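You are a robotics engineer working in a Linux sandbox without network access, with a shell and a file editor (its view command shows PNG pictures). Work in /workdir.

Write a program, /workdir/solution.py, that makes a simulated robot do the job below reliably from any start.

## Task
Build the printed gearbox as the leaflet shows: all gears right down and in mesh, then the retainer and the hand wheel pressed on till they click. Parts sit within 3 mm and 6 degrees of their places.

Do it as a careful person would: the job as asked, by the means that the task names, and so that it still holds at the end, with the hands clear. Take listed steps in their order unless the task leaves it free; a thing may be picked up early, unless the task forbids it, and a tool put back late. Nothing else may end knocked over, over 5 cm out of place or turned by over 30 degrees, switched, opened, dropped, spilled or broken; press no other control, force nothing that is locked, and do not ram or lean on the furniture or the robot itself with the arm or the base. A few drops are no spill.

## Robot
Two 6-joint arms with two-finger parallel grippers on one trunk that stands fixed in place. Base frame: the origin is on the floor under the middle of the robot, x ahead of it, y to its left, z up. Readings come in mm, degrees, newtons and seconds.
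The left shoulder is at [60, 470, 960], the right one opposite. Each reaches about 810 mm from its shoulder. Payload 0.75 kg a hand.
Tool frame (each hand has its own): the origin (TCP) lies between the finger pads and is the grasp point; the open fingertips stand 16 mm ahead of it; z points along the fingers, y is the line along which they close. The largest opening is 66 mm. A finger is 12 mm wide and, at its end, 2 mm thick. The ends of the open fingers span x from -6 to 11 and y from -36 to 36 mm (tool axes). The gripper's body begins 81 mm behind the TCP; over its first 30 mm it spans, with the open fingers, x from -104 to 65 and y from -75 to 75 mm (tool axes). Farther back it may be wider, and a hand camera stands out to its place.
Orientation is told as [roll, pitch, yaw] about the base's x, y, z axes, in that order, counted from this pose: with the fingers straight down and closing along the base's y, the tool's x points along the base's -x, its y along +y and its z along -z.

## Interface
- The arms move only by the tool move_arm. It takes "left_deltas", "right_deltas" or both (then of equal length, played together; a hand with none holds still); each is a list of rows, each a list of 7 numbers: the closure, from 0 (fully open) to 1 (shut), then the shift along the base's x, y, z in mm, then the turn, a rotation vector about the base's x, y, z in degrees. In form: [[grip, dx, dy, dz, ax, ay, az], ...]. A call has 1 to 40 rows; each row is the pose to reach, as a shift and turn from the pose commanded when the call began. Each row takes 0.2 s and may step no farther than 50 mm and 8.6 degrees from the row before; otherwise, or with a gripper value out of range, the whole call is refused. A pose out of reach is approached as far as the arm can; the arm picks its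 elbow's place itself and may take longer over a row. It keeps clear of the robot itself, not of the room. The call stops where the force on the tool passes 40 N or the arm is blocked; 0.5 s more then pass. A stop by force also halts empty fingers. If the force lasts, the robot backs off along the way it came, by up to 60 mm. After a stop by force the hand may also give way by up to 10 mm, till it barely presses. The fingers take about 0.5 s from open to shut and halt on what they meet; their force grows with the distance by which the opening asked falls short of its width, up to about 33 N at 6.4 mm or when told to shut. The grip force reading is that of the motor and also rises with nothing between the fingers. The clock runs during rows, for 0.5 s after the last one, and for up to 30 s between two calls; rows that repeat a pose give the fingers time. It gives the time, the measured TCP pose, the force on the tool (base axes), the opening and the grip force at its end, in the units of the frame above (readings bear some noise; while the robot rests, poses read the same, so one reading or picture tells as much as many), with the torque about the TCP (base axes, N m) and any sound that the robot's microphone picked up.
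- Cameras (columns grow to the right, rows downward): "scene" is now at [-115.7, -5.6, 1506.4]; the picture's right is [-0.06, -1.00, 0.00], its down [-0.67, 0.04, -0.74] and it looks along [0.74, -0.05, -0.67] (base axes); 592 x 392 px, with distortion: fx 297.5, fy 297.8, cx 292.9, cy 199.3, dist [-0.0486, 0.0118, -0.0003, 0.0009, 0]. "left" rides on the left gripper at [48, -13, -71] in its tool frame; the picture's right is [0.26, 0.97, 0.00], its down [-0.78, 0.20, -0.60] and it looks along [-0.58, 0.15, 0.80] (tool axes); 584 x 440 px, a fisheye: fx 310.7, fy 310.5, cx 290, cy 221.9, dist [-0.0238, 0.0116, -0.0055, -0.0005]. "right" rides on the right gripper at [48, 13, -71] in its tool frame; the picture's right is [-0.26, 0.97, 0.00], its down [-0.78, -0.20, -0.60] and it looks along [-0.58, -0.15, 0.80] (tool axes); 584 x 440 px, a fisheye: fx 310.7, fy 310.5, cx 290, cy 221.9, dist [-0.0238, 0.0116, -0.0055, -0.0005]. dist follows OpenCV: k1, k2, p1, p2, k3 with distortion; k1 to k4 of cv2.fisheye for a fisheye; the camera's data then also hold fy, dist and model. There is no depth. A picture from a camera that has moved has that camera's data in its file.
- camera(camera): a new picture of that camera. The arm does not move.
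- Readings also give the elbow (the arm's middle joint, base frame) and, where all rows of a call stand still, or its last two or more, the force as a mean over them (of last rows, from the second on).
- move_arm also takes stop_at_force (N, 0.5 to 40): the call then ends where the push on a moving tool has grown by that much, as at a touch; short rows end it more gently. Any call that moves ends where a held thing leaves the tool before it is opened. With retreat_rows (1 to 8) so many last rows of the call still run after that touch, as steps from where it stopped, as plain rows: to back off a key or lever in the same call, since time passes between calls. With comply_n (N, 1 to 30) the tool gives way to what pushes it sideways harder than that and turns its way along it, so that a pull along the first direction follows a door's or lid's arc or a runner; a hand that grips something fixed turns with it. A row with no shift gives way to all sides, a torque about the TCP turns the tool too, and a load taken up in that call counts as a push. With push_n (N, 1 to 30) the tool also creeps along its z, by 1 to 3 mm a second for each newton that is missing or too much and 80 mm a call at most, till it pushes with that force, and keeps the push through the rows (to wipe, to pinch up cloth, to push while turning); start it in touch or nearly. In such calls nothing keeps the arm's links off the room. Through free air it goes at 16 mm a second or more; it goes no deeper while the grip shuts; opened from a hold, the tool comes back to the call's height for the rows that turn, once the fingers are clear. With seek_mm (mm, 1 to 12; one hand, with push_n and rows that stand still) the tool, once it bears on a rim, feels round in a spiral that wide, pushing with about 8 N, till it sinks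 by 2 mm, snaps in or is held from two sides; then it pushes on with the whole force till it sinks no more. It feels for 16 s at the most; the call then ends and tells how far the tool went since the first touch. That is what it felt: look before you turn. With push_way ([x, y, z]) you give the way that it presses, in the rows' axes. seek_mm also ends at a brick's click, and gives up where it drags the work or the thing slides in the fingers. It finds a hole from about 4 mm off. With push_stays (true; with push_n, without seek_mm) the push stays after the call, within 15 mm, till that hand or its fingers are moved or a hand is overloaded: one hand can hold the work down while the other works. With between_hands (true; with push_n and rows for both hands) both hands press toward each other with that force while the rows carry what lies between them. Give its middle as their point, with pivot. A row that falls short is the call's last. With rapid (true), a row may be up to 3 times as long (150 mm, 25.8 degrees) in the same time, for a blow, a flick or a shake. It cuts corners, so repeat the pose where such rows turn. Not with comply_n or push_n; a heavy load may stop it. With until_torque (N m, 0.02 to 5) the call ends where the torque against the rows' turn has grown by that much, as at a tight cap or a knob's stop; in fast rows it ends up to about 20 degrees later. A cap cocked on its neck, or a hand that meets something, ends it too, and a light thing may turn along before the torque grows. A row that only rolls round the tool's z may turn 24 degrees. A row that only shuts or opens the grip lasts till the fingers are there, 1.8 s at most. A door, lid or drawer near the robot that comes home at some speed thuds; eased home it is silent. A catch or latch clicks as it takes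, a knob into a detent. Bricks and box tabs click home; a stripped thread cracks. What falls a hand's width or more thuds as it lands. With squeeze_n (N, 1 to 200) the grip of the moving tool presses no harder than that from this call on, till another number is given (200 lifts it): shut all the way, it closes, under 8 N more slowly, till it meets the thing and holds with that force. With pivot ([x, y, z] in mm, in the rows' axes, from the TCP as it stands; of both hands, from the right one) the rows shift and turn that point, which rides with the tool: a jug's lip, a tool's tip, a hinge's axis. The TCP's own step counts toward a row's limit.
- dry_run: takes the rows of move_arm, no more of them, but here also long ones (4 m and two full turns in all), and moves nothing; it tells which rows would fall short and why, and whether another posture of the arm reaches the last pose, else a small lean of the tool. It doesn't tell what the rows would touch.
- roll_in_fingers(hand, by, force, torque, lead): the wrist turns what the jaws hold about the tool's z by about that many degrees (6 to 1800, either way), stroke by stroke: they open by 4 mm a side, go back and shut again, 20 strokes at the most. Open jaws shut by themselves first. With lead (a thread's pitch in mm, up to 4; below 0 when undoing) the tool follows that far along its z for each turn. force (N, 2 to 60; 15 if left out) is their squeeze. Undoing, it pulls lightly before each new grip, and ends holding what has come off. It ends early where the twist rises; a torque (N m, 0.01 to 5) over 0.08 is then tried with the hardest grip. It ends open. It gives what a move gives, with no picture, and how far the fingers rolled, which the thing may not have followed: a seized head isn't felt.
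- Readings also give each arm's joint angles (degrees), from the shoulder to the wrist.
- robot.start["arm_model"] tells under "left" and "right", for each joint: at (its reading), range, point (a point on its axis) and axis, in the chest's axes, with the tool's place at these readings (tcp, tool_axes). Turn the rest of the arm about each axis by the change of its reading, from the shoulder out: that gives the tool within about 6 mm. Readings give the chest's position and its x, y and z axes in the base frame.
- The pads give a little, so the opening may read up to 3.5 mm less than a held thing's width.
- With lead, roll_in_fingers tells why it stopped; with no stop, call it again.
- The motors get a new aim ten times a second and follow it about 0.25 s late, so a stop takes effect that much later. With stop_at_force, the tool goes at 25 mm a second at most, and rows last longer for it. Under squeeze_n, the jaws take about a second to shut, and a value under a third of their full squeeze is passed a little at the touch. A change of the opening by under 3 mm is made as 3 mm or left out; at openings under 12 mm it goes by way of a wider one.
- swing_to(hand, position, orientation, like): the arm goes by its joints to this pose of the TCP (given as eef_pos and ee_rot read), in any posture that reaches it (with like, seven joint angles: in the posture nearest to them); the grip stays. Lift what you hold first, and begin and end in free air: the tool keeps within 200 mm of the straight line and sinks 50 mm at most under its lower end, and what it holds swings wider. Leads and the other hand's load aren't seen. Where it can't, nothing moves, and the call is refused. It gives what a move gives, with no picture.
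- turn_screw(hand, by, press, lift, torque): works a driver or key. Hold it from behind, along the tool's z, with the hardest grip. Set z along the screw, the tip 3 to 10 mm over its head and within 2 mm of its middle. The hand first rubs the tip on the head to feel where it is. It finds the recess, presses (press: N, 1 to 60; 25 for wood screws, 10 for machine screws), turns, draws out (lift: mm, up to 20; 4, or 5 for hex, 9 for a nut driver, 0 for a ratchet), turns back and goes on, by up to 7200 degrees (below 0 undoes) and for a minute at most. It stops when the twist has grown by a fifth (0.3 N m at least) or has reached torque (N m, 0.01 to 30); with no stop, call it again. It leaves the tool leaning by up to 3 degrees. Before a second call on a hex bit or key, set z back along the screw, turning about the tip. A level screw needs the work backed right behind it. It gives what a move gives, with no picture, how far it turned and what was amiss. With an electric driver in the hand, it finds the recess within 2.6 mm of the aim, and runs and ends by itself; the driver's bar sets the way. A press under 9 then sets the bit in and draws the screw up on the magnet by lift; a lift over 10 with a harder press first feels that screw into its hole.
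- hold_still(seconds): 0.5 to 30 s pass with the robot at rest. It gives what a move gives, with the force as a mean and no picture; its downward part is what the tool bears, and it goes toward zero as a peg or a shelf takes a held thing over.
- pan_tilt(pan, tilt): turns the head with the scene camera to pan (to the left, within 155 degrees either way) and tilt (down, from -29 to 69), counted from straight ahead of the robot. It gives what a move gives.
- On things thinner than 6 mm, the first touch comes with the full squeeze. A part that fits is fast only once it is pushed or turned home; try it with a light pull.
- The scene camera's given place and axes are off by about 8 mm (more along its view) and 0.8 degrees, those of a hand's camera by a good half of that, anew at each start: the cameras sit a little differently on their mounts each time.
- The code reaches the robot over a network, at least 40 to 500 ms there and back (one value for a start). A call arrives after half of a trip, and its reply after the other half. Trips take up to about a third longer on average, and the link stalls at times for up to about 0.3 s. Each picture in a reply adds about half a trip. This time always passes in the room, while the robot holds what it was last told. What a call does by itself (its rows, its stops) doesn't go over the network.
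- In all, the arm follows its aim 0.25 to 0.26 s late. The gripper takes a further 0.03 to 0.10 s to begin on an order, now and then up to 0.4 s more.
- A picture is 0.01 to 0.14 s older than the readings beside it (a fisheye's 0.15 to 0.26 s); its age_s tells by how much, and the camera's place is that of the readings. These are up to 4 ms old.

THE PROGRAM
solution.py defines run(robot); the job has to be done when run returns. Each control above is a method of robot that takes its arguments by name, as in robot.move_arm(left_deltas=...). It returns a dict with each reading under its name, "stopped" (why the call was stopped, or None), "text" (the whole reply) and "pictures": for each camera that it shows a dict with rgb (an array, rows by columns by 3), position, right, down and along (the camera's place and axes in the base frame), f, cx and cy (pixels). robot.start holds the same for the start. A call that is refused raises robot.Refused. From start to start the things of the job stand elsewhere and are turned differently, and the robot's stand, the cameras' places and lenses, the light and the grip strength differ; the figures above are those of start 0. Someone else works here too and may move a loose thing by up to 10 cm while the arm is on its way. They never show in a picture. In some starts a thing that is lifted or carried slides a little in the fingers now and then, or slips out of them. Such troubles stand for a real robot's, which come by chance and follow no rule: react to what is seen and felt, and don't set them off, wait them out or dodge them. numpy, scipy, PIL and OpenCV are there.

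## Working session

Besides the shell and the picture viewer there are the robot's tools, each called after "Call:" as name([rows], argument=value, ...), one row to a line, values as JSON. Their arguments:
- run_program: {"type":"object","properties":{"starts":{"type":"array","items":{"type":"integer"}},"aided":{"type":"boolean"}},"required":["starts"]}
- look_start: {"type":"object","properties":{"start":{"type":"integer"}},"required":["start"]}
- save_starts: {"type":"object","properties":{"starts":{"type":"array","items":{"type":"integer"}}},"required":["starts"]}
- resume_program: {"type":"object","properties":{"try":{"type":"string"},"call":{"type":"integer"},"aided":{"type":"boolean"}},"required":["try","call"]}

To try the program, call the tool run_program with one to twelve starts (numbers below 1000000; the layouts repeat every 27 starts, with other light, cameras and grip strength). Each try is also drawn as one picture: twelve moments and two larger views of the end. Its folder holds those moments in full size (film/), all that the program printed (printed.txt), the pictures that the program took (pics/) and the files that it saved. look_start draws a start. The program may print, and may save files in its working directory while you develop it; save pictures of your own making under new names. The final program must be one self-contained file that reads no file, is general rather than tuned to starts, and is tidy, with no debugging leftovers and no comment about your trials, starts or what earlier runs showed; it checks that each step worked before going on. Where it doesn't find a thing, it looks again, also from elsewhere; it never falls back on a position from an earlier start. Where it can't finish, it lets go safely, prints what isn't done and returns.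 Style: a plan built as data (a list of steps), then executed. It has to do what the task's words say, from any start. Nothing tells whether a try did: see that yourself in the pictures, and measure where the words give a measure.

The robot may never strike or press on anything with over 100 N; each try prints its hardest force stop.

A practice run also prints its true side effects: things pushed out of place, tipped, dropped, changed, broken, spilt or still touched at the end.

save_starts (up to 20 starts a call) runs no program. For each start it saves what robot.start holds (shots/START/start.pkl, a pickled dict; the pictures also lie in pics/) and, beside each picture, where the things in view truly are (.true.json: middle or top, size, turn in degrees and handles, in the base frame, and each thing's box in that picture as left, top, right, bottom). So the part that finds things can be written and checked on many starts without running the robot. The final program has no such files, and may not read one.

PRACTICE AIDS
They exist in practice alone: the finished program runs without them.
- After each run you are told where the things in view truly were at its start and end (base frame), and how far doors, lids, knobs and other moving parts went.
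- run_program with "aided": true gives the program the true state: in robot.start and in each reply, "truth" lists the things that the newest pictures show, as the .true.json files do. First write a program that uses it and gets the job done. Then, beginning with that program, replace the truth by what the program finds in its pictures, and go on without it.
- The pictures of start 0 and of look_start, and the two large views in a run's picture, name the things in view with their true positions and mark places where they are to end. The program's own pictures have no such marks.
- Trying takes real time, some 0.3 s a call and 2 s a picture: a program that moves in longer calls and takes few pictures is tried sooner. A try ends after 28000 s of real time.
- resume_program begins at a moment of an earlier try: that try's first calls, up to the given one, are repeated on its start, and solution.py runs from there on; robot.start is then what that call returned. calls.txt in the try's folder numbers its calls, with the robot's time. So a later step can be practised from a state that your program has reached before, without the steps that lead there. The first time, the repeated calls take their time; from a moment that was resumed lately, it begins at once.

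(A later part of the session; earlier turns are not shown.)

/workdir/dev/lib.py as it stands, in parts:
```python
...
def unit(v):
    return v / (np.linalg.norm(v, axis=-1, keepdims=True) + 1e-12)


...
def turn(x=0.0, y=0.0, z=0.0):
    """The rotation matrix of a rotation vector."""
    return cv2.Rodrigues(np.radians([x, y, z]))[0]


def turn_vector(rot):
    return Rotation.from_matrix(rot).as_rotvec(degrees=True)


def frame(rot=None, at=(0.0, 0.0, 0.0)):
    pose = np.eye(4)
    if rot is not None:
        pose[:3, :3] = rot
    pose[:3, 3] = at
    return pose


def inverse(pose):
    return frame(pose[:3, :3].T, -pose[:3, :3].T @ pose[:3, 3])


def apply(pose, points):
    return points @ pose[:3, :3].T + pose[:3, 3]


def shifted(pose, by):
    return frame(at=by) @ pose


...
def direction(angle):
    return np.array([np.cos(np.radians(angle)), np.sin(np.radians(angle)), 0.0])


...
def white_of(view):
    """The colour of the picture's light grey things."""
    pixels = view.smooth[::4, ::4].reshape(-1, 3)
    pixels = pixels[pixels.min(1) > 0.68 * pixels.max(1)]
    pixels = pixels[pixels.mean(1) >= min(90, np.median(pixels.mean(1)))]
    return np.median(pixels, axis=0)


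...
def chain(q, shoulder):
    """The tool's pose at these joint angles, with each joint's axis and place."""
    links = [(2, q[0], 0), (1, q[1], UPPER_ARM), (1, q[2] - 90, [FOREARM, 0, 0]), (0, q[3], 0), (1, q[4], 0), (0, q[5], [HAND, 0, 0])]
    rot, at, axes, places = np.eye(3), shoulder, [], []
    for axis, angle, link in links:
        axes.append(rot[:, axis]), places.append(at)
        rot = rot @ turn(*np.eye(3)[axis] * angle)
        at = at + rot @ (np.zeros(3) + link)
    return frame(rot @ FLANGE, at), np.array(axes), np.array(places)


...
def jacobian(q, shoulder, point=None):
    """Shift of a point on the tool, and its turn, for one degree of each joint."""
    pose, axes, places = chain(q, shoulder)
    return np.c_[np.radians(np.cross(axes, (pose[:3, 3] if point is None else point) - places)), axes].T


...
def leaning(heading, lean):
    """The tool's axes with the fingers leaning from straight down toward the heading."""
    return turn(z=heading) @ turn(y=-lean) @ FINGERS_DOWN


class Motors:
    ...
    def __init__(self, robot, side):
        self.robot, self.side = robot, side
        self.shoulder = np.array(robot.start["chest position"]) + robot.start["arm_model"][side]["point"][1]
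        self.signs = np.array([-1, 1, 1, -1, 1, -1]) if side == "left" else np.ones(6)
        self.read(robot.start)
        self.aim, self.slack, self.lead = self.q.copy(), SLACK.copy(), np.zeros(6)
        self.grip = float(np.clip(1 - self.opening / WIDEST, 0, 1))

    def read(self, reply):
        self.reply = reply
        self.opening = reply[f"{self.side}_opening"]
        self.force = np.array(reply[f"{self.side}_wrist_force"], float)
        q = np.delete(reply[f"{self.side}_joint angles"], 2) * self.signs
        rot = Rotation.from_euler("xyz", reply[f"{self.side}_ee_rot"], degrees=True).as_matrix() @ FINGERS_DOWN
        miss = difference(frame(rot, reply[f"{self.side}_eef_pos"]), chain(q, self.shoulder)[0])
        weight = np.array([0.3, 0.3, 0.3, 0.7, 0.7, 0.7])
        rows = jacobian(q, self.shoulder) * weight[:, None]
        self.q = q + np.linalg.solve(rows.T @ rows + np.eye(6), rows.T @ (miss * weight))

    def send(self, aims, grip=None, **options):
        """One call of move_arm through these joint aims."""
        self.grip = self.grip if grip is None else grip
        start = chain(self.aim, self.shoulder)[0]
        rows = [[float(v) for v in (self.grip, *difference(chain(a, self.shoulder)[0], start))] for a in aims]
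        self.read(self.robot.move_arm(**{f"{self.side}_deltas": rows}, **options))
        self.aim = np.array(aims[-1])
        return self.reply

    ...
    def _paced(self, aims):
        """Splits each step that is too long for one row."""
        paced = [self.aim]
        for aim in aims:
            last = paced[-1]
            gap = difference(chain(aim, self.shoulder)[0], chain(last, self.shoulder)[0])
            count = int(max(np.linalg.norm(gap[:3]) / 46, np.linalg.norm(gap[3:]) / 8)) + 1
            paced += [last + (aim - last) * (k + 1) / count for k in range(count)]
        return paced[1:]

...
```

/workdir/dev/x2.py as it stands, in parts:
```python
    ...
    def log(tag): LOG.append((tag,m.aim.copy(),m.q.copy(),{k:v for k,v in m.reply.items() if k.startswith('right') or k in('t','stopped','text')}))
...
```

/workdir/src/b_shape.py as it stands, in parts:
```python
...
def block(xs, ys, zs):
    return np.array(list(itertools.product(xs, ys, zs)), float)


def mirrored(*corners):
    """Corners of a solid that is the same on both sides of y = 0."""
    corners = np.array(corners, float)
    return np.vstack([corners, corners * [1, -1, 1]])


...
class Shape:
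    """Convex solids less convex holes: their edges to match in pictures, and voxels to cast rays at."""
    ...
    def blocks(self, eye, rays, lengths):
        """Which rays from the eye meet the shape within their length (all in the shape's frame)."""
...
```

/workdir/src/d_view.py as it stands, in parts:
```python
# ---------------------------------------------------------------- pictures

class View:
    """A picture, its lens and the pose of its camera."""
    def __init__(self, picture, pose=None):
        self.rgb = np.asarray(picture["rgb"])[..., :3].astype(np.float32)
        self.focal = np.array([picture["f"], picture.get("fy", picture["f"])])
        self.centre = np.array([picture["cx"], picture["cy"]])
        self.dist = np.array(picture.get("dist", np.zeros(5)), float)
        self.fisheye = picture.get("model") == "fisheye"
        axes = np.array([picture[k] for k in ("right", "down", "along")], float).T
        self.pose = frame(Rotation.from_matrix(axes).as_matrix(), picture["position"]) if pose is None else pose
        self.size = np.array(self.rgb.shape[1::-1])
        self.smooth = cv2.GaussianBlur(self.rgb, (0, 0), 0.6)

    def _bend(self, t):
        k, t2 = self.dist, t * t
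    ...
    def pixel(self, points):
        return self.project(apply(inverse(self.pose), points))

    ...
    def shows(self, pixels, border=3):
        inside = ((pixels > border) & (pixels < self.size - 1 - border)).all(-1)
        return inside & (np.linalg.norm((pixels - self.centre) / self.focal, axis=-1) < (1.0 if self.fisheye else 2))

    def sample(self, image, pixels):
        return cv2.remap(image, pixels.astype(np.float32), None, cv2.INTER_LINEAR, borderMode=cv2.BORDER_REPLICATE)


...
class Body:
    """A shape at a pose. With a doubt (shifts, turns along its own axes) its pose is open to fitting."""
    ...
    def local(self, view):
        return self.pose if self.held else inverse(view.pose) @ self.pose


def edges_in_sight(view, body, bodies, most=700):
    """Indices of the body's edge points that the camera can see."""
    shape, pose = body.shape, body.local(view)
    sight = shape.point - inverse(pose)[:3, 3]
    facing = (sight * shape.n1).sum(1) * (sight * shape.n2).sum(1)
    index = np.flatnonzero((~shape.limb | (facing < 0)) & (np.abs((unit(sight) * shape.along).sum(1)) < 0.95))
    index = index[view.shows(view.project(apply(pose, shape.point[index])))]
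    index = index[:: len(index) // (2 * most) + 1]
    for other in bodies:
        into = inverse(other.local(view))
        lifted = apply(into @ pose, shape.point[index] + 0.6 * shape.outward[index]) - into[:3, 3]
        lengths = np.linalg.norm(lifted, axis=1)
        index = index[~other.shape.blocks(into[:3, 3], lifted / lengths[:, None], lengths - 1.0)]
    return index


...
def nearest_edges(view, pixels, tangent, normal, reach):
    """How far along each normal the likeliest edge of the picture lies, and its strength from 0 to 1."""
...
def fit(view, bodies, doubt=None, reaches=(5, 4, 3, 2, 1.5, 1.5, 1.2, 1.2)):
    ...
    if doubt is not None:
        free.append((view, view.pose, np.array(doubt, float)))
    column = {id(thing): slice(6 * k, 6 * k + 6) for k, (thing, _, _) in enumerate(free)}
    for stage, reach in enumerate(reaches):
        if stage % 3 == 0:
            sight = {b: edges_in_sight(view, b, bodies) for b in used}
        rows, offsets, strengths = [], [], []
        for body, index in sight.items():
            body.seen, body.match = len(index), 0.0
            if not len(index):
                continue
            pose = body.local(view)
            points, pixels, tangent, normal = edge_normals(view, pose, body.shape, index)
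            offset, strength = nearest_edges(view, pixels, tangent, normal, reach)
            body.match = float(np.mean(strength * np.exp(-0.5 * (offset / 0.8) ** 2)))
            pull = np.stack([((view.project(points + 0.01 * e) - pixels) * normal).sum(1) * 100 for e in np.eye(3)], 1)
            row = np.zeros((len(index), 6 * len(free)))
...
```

View /workdir/v/a.png

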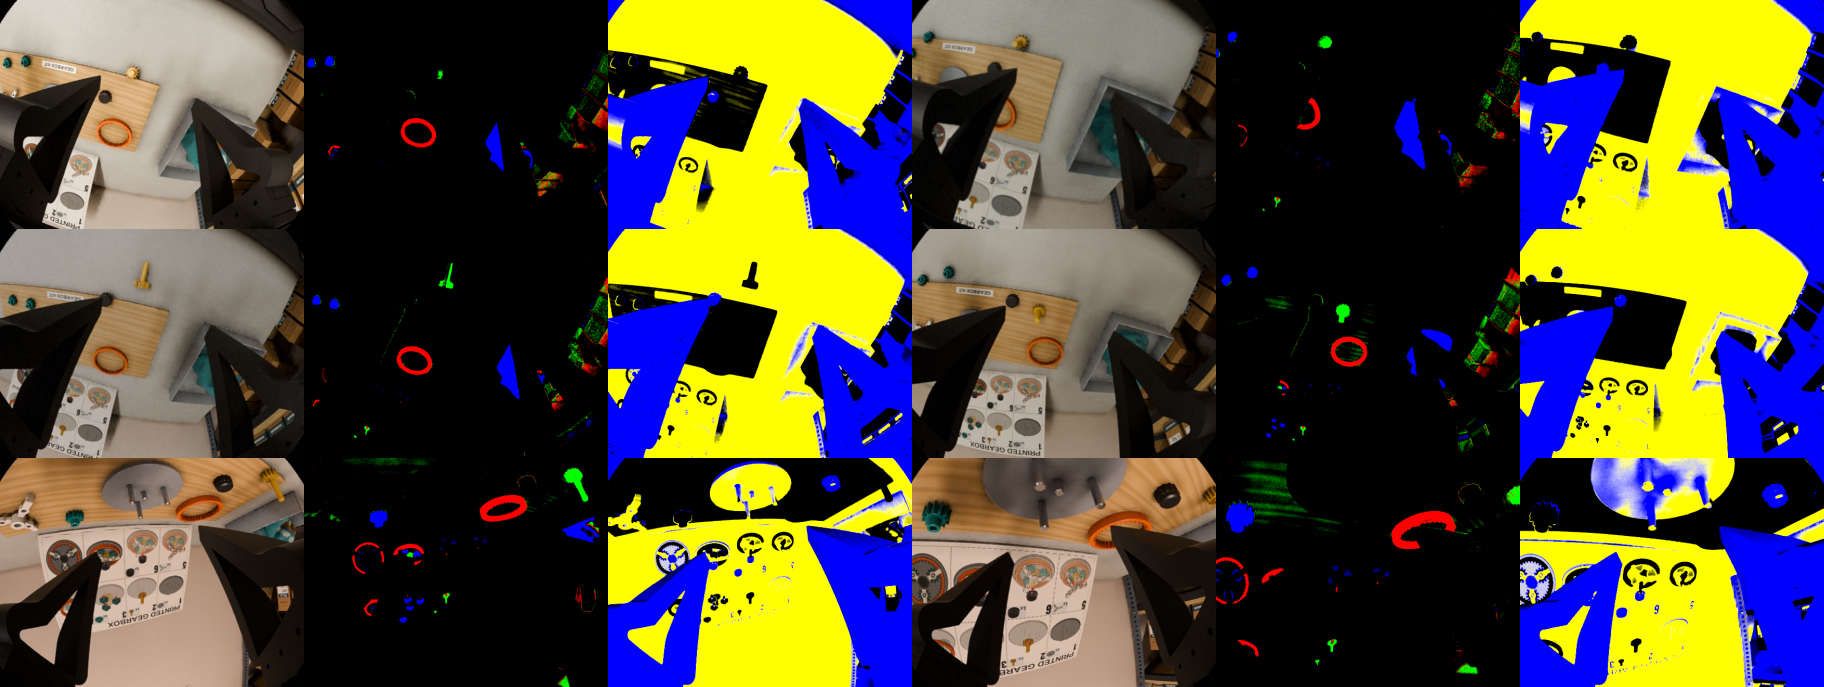

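```bash
cd /workdir; cat > src/f_arm.py <<'E'
# ---------------------------------------------------------------- arms

UPPER_ARM, FOREARM, HAND = np.array([59.6, 0.0, 300.0]), 300.0, 199.7
FLANGE = np.array([[0, 0, 1.0], [0, 1, 0], [-1, 0, 0]])
FINGERS_DOWN = np.diag([-1.0, 1, -1])
JOINT_LOW = np.array([-120, -60, 24, -150, 12, -160.0])
JOINT_HIGH = np.array([120, 67, 150, 150, 118, 160.0])
SLACK = np.array([0.2, 1.9, 0.45, 0.15, 0.15, 0.15])  # how far an aim swings back before its joint follows
STIFFNESS = np.array([4.0, 5.2, 3.3, 2.0, 2.4, 1.0])  # N m for each degree that an aim leads its joint
WIDEST = 66.0


class Trouble(Exception):
    """A step did not work out."""


def chain(q, shoulder):
    """The tool's pose at these joint angles, with each joint's axis and place."""
    links = [(2, q[0], 0), (1, q[1], UPPER_ARM), (1, q[2] - 90, [FOREARM, 0, 0]), (0, q[3], 0), (1, q[4], 0), (0, q[5], [HAND, 0, 0])]
    rot, at, axes, places = np.eye(3), shoulder, [], []
    for axis, angle, link in links:
        axes.append(rot[:, axis])
        places.append(at)
        rot = rot @ turn(*np.eye(3)[axis] * angle)
        at = at + rot @ (np.zeros(3) + link)
    return frame(rot @ FLANGE, at), np.array(axes), np.array(places)


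def joints_for(poses, shoulder):
    """Joint angles that reach tool poses, with the elbow up and the wrist bent down."""
    x, y, z = np.moveaxis(poses[..., :3, 3] - HAND * poses[..., :3, 2] - shoulder, -1, 0)
    upper, far = np.linalg.norm(UPPER_ARM), np.sqrt(x * x + y * y + z * z)
    crank = np.arctan2(UPPER_ARM[0], UPPER_ARM[2])
    rise = np.arccos(np.clip((upper**2 + far**2 - FOREARM**2) / (2 * upper * far), -1, 1))
    bend = np.arccos(np.clip((upper**2 + FOREARM**2 - far**2) / (2 * upper * FOREARM), -1, 1))
    waist, lift, elbow = np.arctan2(y, x), np.arccos(z / far) - rise - crank, np.pi - bend + crank
    forearm = Rotation.from_euler("ZY", np.stack([waist, lift + elbow - np.pi / 2], -1).reshape(-1, 2)).as_matrix()
    m = np.swapaxes(forearm.reshape(poses[..., :3, :3].shape), -1, -2) @ poses[..., :3, :3] @ FLANGE.T
    wrist = np.arctan2(m[..., 1, 0], -m[..., 2, 0]), np.arccos(np.clip(m[..., 0, 0], -1, 1)), np.arctan2(m[..., 0, 1], m[..., 0, 2])
    return np.degrees(np.stack([waist, lift, elbow, *wrist], -1))


def strain(q):
    """How awkward joint angles are: nothing in mid range, endless beyond the limits."""
    margin = np.minimum(q - JOINT_LOW, JOINT_HIGH - q)
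    return np.where((margin > 0).all(-1), (np.maximum(1 - margin / 14, 0) ** 2).sum(-1) * 2, np.inf)


def jacobian(q, shoulder, point=None):
    """Shift of a point on the tool, and its turn, for one degree of each joint."""
    pose, axes, places = chain(q, shoulder)
    return np.c_[np.radians(np.cross(axes, (pose[:3, 3] if point is None else point) - places)), axes].T


def difference(to, start):
    return np.r_[to[:3, 3] - start[:3, 3], turn_vector(to[:3, :3] @ start[:3, :3].T)]


def leaning(heading, lean):
    """The tool's axes with the fingers leaning from straight down toward the heading."""
    return turn(z=heading) @ turn(y=-lean) @ FINGERS_DOWN


class Motors:
    """One arm as its motors read it. Aims lead the joints by as much as weight and friction hold them back."""

    def __init__(self, robot, side):
        self.robot, self.side = robot, side
        self.shoulder = np.array(robot.start["chest position"]) + robot.start["arm_model"][side]["point"][1]
        self.signs = np.array([-1, 1, 1, -1, 1, -1]) if side == "left" else np.ones(6)
        self.read(robot.start)
        self.aim, self.way = self.q.copy(), np.ones(6)
        self.lead, self.slack = np.zeros(6), SLACK.copy()
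        self.grip = float(np.clip(1 - self.opening / WIDEST, 0, 1))

    def read(self, reply):
        self.reply = reply
        self.opening = reply[f"{self.side}_opening"]
        self.force = np.array(reply[f"{self.side}_wrist_force"], float)
        q = np.delete(reply[f"{self.side}_joint angles"], 2) * self.signs
        rot = Rotation.from_euler("xyz", reply[f"{self.side}_ee_rot"], degrees=True).as_matrix() @ FINGERS_DOWN
        miss = difference(frame(rot, reply[f"{self.side}_eef_pos"]), chain(q, self.shoulder)[0])
        weight = np.array([0.3, 0.3, 0.3, 0.7, 0.7, 0.7])
        rows = jacobian(q, self.shoulder) * weight[:, None]
        self.q = q + np.linalg.solve(rows.T @ rows + np.eye(6), rows.T @ (miss * weight))

    def swing(self, q):
        """Goes by the joints, through free air, after which the commanded pose is known exactly."""
        pose = chain(q, self.shoulder)[0]
        angles = Rotation.from_matrix(pose[:3, :3] @ FINGERS_DOWN).as_euler("xyz", degrees=True)
        way = np.sign(q - self.q)
        self.read(self.robot.swing_to(hand=self.side, position=pose[:3, 3].tolist(), orientation=angles.tolist(),
                                      like=np.insert(q * self.signs, 2, 0).tolist()))
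        self.aim, self.way = q.copy(), way
        self.lead = self.aim - self.q - way * self.slack / 2

    def send(self, aims, grips=None):
        """Moves through these joint aims; tells whether it got through."""
        aims = self._paced(aims)
        grips = np.full(len(aims), self.grip) if grips is None else np.clip(grips, 0, 1)
        for k in range(0, len(aims), 40):
            start = chain(self.aim, self.shoulder)[0]
            rows = [[float(v) for v in (g, *difference(chain(a, self.shoulder)[0], start))] for a, g in zip(aims[k : k + 40], grips[k:])]
            self.read(self.robot.move_arm(**{f"{self.side}_deltas": rows}))
            self.aim, self.grip = np.array(aims[k : k + 40][-1]), rows[-1][0]
            if self.reply["stopped"]:
                if "the measured one" in self.reply["text"]:
                    self.aim = self.q.copy()
                return False
        return True

    def _paced(self, aims):
        """Splits each step that is too long for one row."""
        paced = [self.aim]
        for aim in aims:
            last = paced[-1]
            gap = difference(chain(aim, self.shoulder)[0], chain(last, self.shoulder)[0])
            count = int(max(np.linalg.norm(gap[:3]) / 44, np.linalg.norm(gap[3:]) / 7.5)) + 1
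            paced += [last + (aim - last) * (k + 1) / count for k in range(count)]
        return paced[1:]

    def follow(self, path, speed=30.0, free=True):
        """Moves through a list of joint angles at this many mm a row, and comes to rest."""
        aims, last, lag = [], self.q, self.aim - self.q
        before, way_before, moved = self.q, self.way, np.zeros(6, bool)
        for number, goal in enumerate(path):
            step = goal - last
            gap = difference(chain(goal, self.shoulder)[0], chain(last, self.shoulder)[0])
            count = int(max(np.linalg.norm(gap[:3]) / speed, np.abs(step).max() / 7, np.linalg.norm(gap[3:]) / 5.5)) + 1
            shares = (np.arange(count) + 1) / count
            if number == len(path) - 1 and np.linalg.norm(gap[:3]) > 6:
                shares = np.r_[shares[:-1], 1 - 0.4 / count, 1 - 0.1 / count, 1]
            moves = np.abs(step) > 0.02
            self.way, moved = np.where(moves, np.sign(step), self.way), moved | moves
            lag = np.where(moves, self.lead + self.way * self.slack / 2, lag)
            aims += [last + step * share + lag for share in shares]
            last = goal
        if not self.send(aims + aims[-1:] * 2):
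            return False
        if free:
            self._learn(moved, self.way != way_before, np.abs(last - before).max() < 4)
        return True

    def _learn(self, moved, turned_back, short):
        """A joint that has just moved lags by the edge of its slack."""
        surprise = (self.aim - self.q - self.lead - self.way * self.slack / 2) * moved
        surprise *= np.array([0.7, 0.9, 0.55, 0.45, 0.45, 0.45]) if short else np.array([0.9, 1, 0.85, 0.75, 0.75, 0.75])
        widen = turned_back * np.array([0.4, 0.8, 0.4, 0, 0, 0]) * (1 if short else 0.25)
        slack = np.clip(self.slack + widen * self.way * surprise, 0.5 * SLACK, 1.8 * SLACK)
        self.lead += surprise - self.way * (slack - self.slack) / 2
        self.slack = slack

    def bear(self, force, point):
        """Changes the aims so that the tool presses at the point with this much more force."""
        torque = np.degrees(jacobian(self.q, self.shoulder, point)[:3].T @ force) / 1000
        return self.send([self.aim + torque / STIFFNESS * share for share in (0.5, 1, 1, 1)])

    def set_opening(self, width, rows=3):
        grips = np.linspace(1 - self.opening / WIDEST, 1 - width / WIDEST, rows + 1)[1:]
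        return self.send([self.aim] * (rows + 2), np.r_[grips, grips[-1], grips[-1]])


# ---------------------------------------------------------------- hands

TIP = np.array([3.6, 0.0, 16.3])  # the middle of the fingertips, in the tool's frame
FINGER_OUTLINE = np.array([[(16.1, 17.2, -20), (8.6, 2.1, 16.3)], [(8.6, 0.1, 16.3), (-1.3, 0.1, 16.3)], [(-1.3, 0.1, 16.3), (-13.9, 3.5, -20)]])
FINGER_SOLIDS = [
    np.array([(x, y, 16.3) for x in (8.6, -1.3) for y in (0, 2.1)] + [(x, y, -35) for x in (19.2, -19.2) for y in (3.5, 23.4)]),
    block((-22, 27), (4, 27), (-62, -35)),
]
FINGERS = [Shape([solid * [1, sign, 1] for solid in FINGER_SOLIDS], spacing=50) for sign in (1, -1)]
HAND_BODY = Shape([block((-25, 25), (-75, 75), (-111, -62)), block((-104, 25), (-45, 45), (-150, -100)),
                   mirrored((25, 36, -64), (56, 36, -64), (68, 36, -82), (68, 36, -115), (25, 36, -115))], spacing=50, cell=2)


def hand_cloud(opening):
    """Points on the hand, in the tool's frame, and the margin that each needs."""
    fingers = [f.skin[(f.skin[:, 2] > -25) | (np.arange(len(f.skin)) % 3 == 0)] + [0, sign * opening / 2, 0] for f, sign in zip(FINGERS, (1, -1))]
    points = np.vstack([*fingers, HAND_BODY.skin])
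    return points, np.interp(points[:, 2], [-70, -20], [5, 0])


def fit_mount(view, opening):
    """The camera's pose in the tool's frame, from the outline of the fingers, and how sharply that shows."""
    ends = np.vstack([(FINGER_OUTLINE + [0, opening / 2, 0]) * [1, sign, 1] for sign in (1, -1)])
    points = ends[:, :1] + (ends[:, 1:] - ends[:, :1]) * np.linspace(0.1, 0.9, 12)[:, None]
    pixels = view.pixel(points)
    tangent = unit(pixels[:, -1:] - pixels[:, :1]) + 0 * pixels
    normal = tangent[..., ::-1] * [1, -1]
    normal *= np.sign(((pixels - pixels.reshape(2, -1, 2).mean(1).repeat(3, 0)[:, None]) * normal).sum(-1, keepdims=True))
    shade = np.log(cv2.GaussianBlur(view.rgb.max(2), (0, 0), 1.2) + 8)
    shifts = block(*[np.arange(-15, 15.1, 1.0)] * 3)
    tried, step = view.pixel(points[:, ::3].reshape(-1, 3) - shifts[:, None]), 2.5 * normal[:, ::3].reshape(-1, 2)
    contrast = np.minimum(view.sample(shade, tried + step) - view.sample(shade, tried - step), 0.7).mean(1)
    points, tangent, normal = points.reshape(-1, 3), tangent.reshape(-1, 2), normal.reshape(-1, 2)

    def mount(x):
        return shifted(view.pose, x[:3]) @ frame(turn(*x[3:]))

    def project(x):
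        return view.project(apply(inverse(mount(x)), points))

    x = np.r_[shifts[contrast.argmax()], 0, 0, 0]
    for reach in (4, 2, 1.5):
        offset, strength = nearest_edges(view, project(x), tangent, normal, reach)
        target = project(x) + normal * offset[:, None]
        x = least_squares(lambda x: np.r_[((project(x) - target) * normal).sum(1) * strength / 0.3, x / [6, 6, 6, 0.5, 0.5, 0.5]], x, loss="soft_l1").x
    return mount(x), float(np.mean(strength * (np.abs(offset) < 0.8)))


class Hand(Motors):
    """An arm as it truly stands, with its camera and what it holds."""

    def __init__(self, robot, side):
        super().__init__(robot, side)
        self.outward = 1 if side == "left" else -1
        self.mount = inverse(chain(self.q, self.shoulder)[0]) @ View(robot.start["pictures"][side]).pose
        self.offsets = np.zeros(6)  # true joint angles less their readings
        self.drift = np.eye(4)  # what the last sight of the base added to that
        self.white = None
        self.part, self.hold = None, None  # the held part and its pose in the tool's frame

    def tool_at(self, q):
        return self.drift @ chain(q + self.offsets, self.shoulder)[0]

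    @property
    def tool(self):
        return self.tool_at(self.q)

    def solve(self, poses):
        return joints_for(inverse(self.drift) @ poses, self.shoulder) - self.offsets

    def fingers(self, view):
        tool = view.pose @ inverse(self.mount)
        return [Body(shape, inverse(view.pose) @ tool @ frame(at=[0, sign * self.opening / 2, 0]), held=True, used=False)
                for shape, sign in zip(FINGERS, (1, -1))]

    def look(self):
        view = View(self.robot.camera(camera=self.side)["pictures"][self.side], self.tool @ self.mount)
        view.fingers = self.fingers(view)
        if self.white is None:
            self.white = white_of(view)
        view.white = self.white
        return view

    def aiming(self, point, far, heading, lean):
        """The tool pose from which the camera sees the point clear of the fingers, this far away."""
        rot = leaning(heading, lean)
        return frame(rot, point - rot @ (self.mount[:3, 3] + far * self.mount[:3, :3] @ unit(np.array([0, -0.36, 1]))))

    def move(self, pose, speed=12.0, free=True):
        """Goes straight to the pose."""
        start = self.tool
        gap = difference(pose, start)
        count = int(np.linalg.norm(gap[:3]) / 25) + 1
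        poses = np.array([frame(turn(*gap[3:] * share) @ start[:3, :3], start[:3, 3] + gap[:3] * share) for share in (np.arange(count) + 1) / count])
        path = self.solve(poses)
        if np.abs(np.diff(np.vstack([self.q, path]), axis=0)).max() > 60 or path[:, 2].min() < 16 or path[:, 4].min() < 4:
            raise Trouble(f"the {self.side} arm can't reach")
        return self.follow(list(path), speed, free)

    def nudge(self, pose, point, speed=4.0, free=True):
        """A short move that brings the point right, and spares the shoulder a change of direction."""
        gap = difference(pose, self.tool)
        if np.linalg.norm(gap[:3]) > 15 or np.linalg.norm(gap[3:]) > 4:
            return self.move(pose, 2 * speed, free)
        gap[:3] = apply(pose @ inverse(self.tool), point) - point
        rows = jacobian(self.q + self.offsets, self.shoulder, apply(inverse(self.drift), point))

        def step(weight, effort):
            weighted = rows * np.array(weight)[:, None]
            return np.linalg.solve(weighted.T @ weighted + np.diag(effort), weighted.T @ (gap * weight))

        change = step([3, 3, 2, 2, 2, 2], [0.02] * 6)
        if change[1] * self.way[1] < 0:
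            spared = step([3, 3, 0.6, 1.5, 1.5, 1], [0.02, 1e6, 0.02, 0.02, 0.02, 0.02])
            miss = rows @ spared - gap
            if np.abs(miss[:2]).max() < 0.25 and abs(miss[2]) < 1.2 and np.abs(miss[3:]).max() < 0.7:
                change = spared
        return self.follow([self.q + change], speed, free)


E
python - <<'E'
s=open('/workdir/src/d_view.py').read()
s=s.replace("        self.smooth = cv2.GaussianBlur(self.rgb, (0, 0), 0.6)\n","        self.smooth = cv2.GaussianBlur(self.rgb, (0, 0), 0.6)\n        self.fingers, self.white = [], None\n")
s=s.replace('''    def sample(self, image, pixels):
        return cv2.remap(image, pixels.astype(np.float32), None, cv2.INTER_LINEAR, borderMode=cv2.BORDER_REPLICATE)
''','''    @staticmethod
    def sample(image, pixels):
        return cv2.remap(image, pixels.astype(np.float32), None, cv2.INTER_LINEAR, borderMode=cv2.BORDER_REPLICATE)

    def hidden(self, local, bodies):
        """Which of these points, in the camera's frame, lie behind one of the bodies."""
        result = np.zeros(len(local), bool)
        for body in bodies:
            into = inverse(body.local(self))
            rays = local[~result] @ into[:3, :3].T
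            lengths = np.linalg.norm(rays, axis=1)
            result[~result] = body.shape.blocks(into[:3, 3], rays / lengths[:, None], lengths - 1.0)
        return result
''')
s=s.replace('''    for other in bodies:
        into = inverse(other.local(view))
        lifted = apply(into @ pose, shape.point[index] + 0.6 * shape.outward[index]) - into[:3, 3]
        lengths = np.linalg.norm(lifted, axis=1)
        index = index[~other.shape.blocks(into[:3, 3], lifted / lengths[:, None], lengths - 1.0)]
    return index
''','''    lifted = apply(pose, shape.point[index] + 1.2 * shape.cell * shape.outward[index])
    return index[~view.hidden(lifted, [*view.fingers, *bodies])]
''')
s=s.replace("body.seen, body.match = len(index), 0.0","body.seen, body.match = len(index), 0.0")
open('/workdir/src/d_view.py','w').write(s)
s=open('/workdir/src/f_arm.py').read()
s=s.replace('''    def fingers(self, view):
        tool = view.pose @ inverse(self.mount)
        return [Body(shape, inverse(view.pose) @ tool @ frame(at=[0, sign * self.opening / 2, 0]), held=True, used=False)
                for shape, sign in zip(FINGERS, (1, -1))]
''','''    def fingers(self):
        poses = [inverse(self.mount) @ frame(at=[0, sign * self.opening / 2, 0]) for sign in (1, -1)]
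        return [Body(shape, pose, held=True) for shape, pose in zip(FINGERS, poses)]
''').replace("view.fingers = self.fingers(view)","view.fingers = self.fingers()")
open('/workdir/src/f_arm.py','w').write(s)
E
```

```text
(no output)
```

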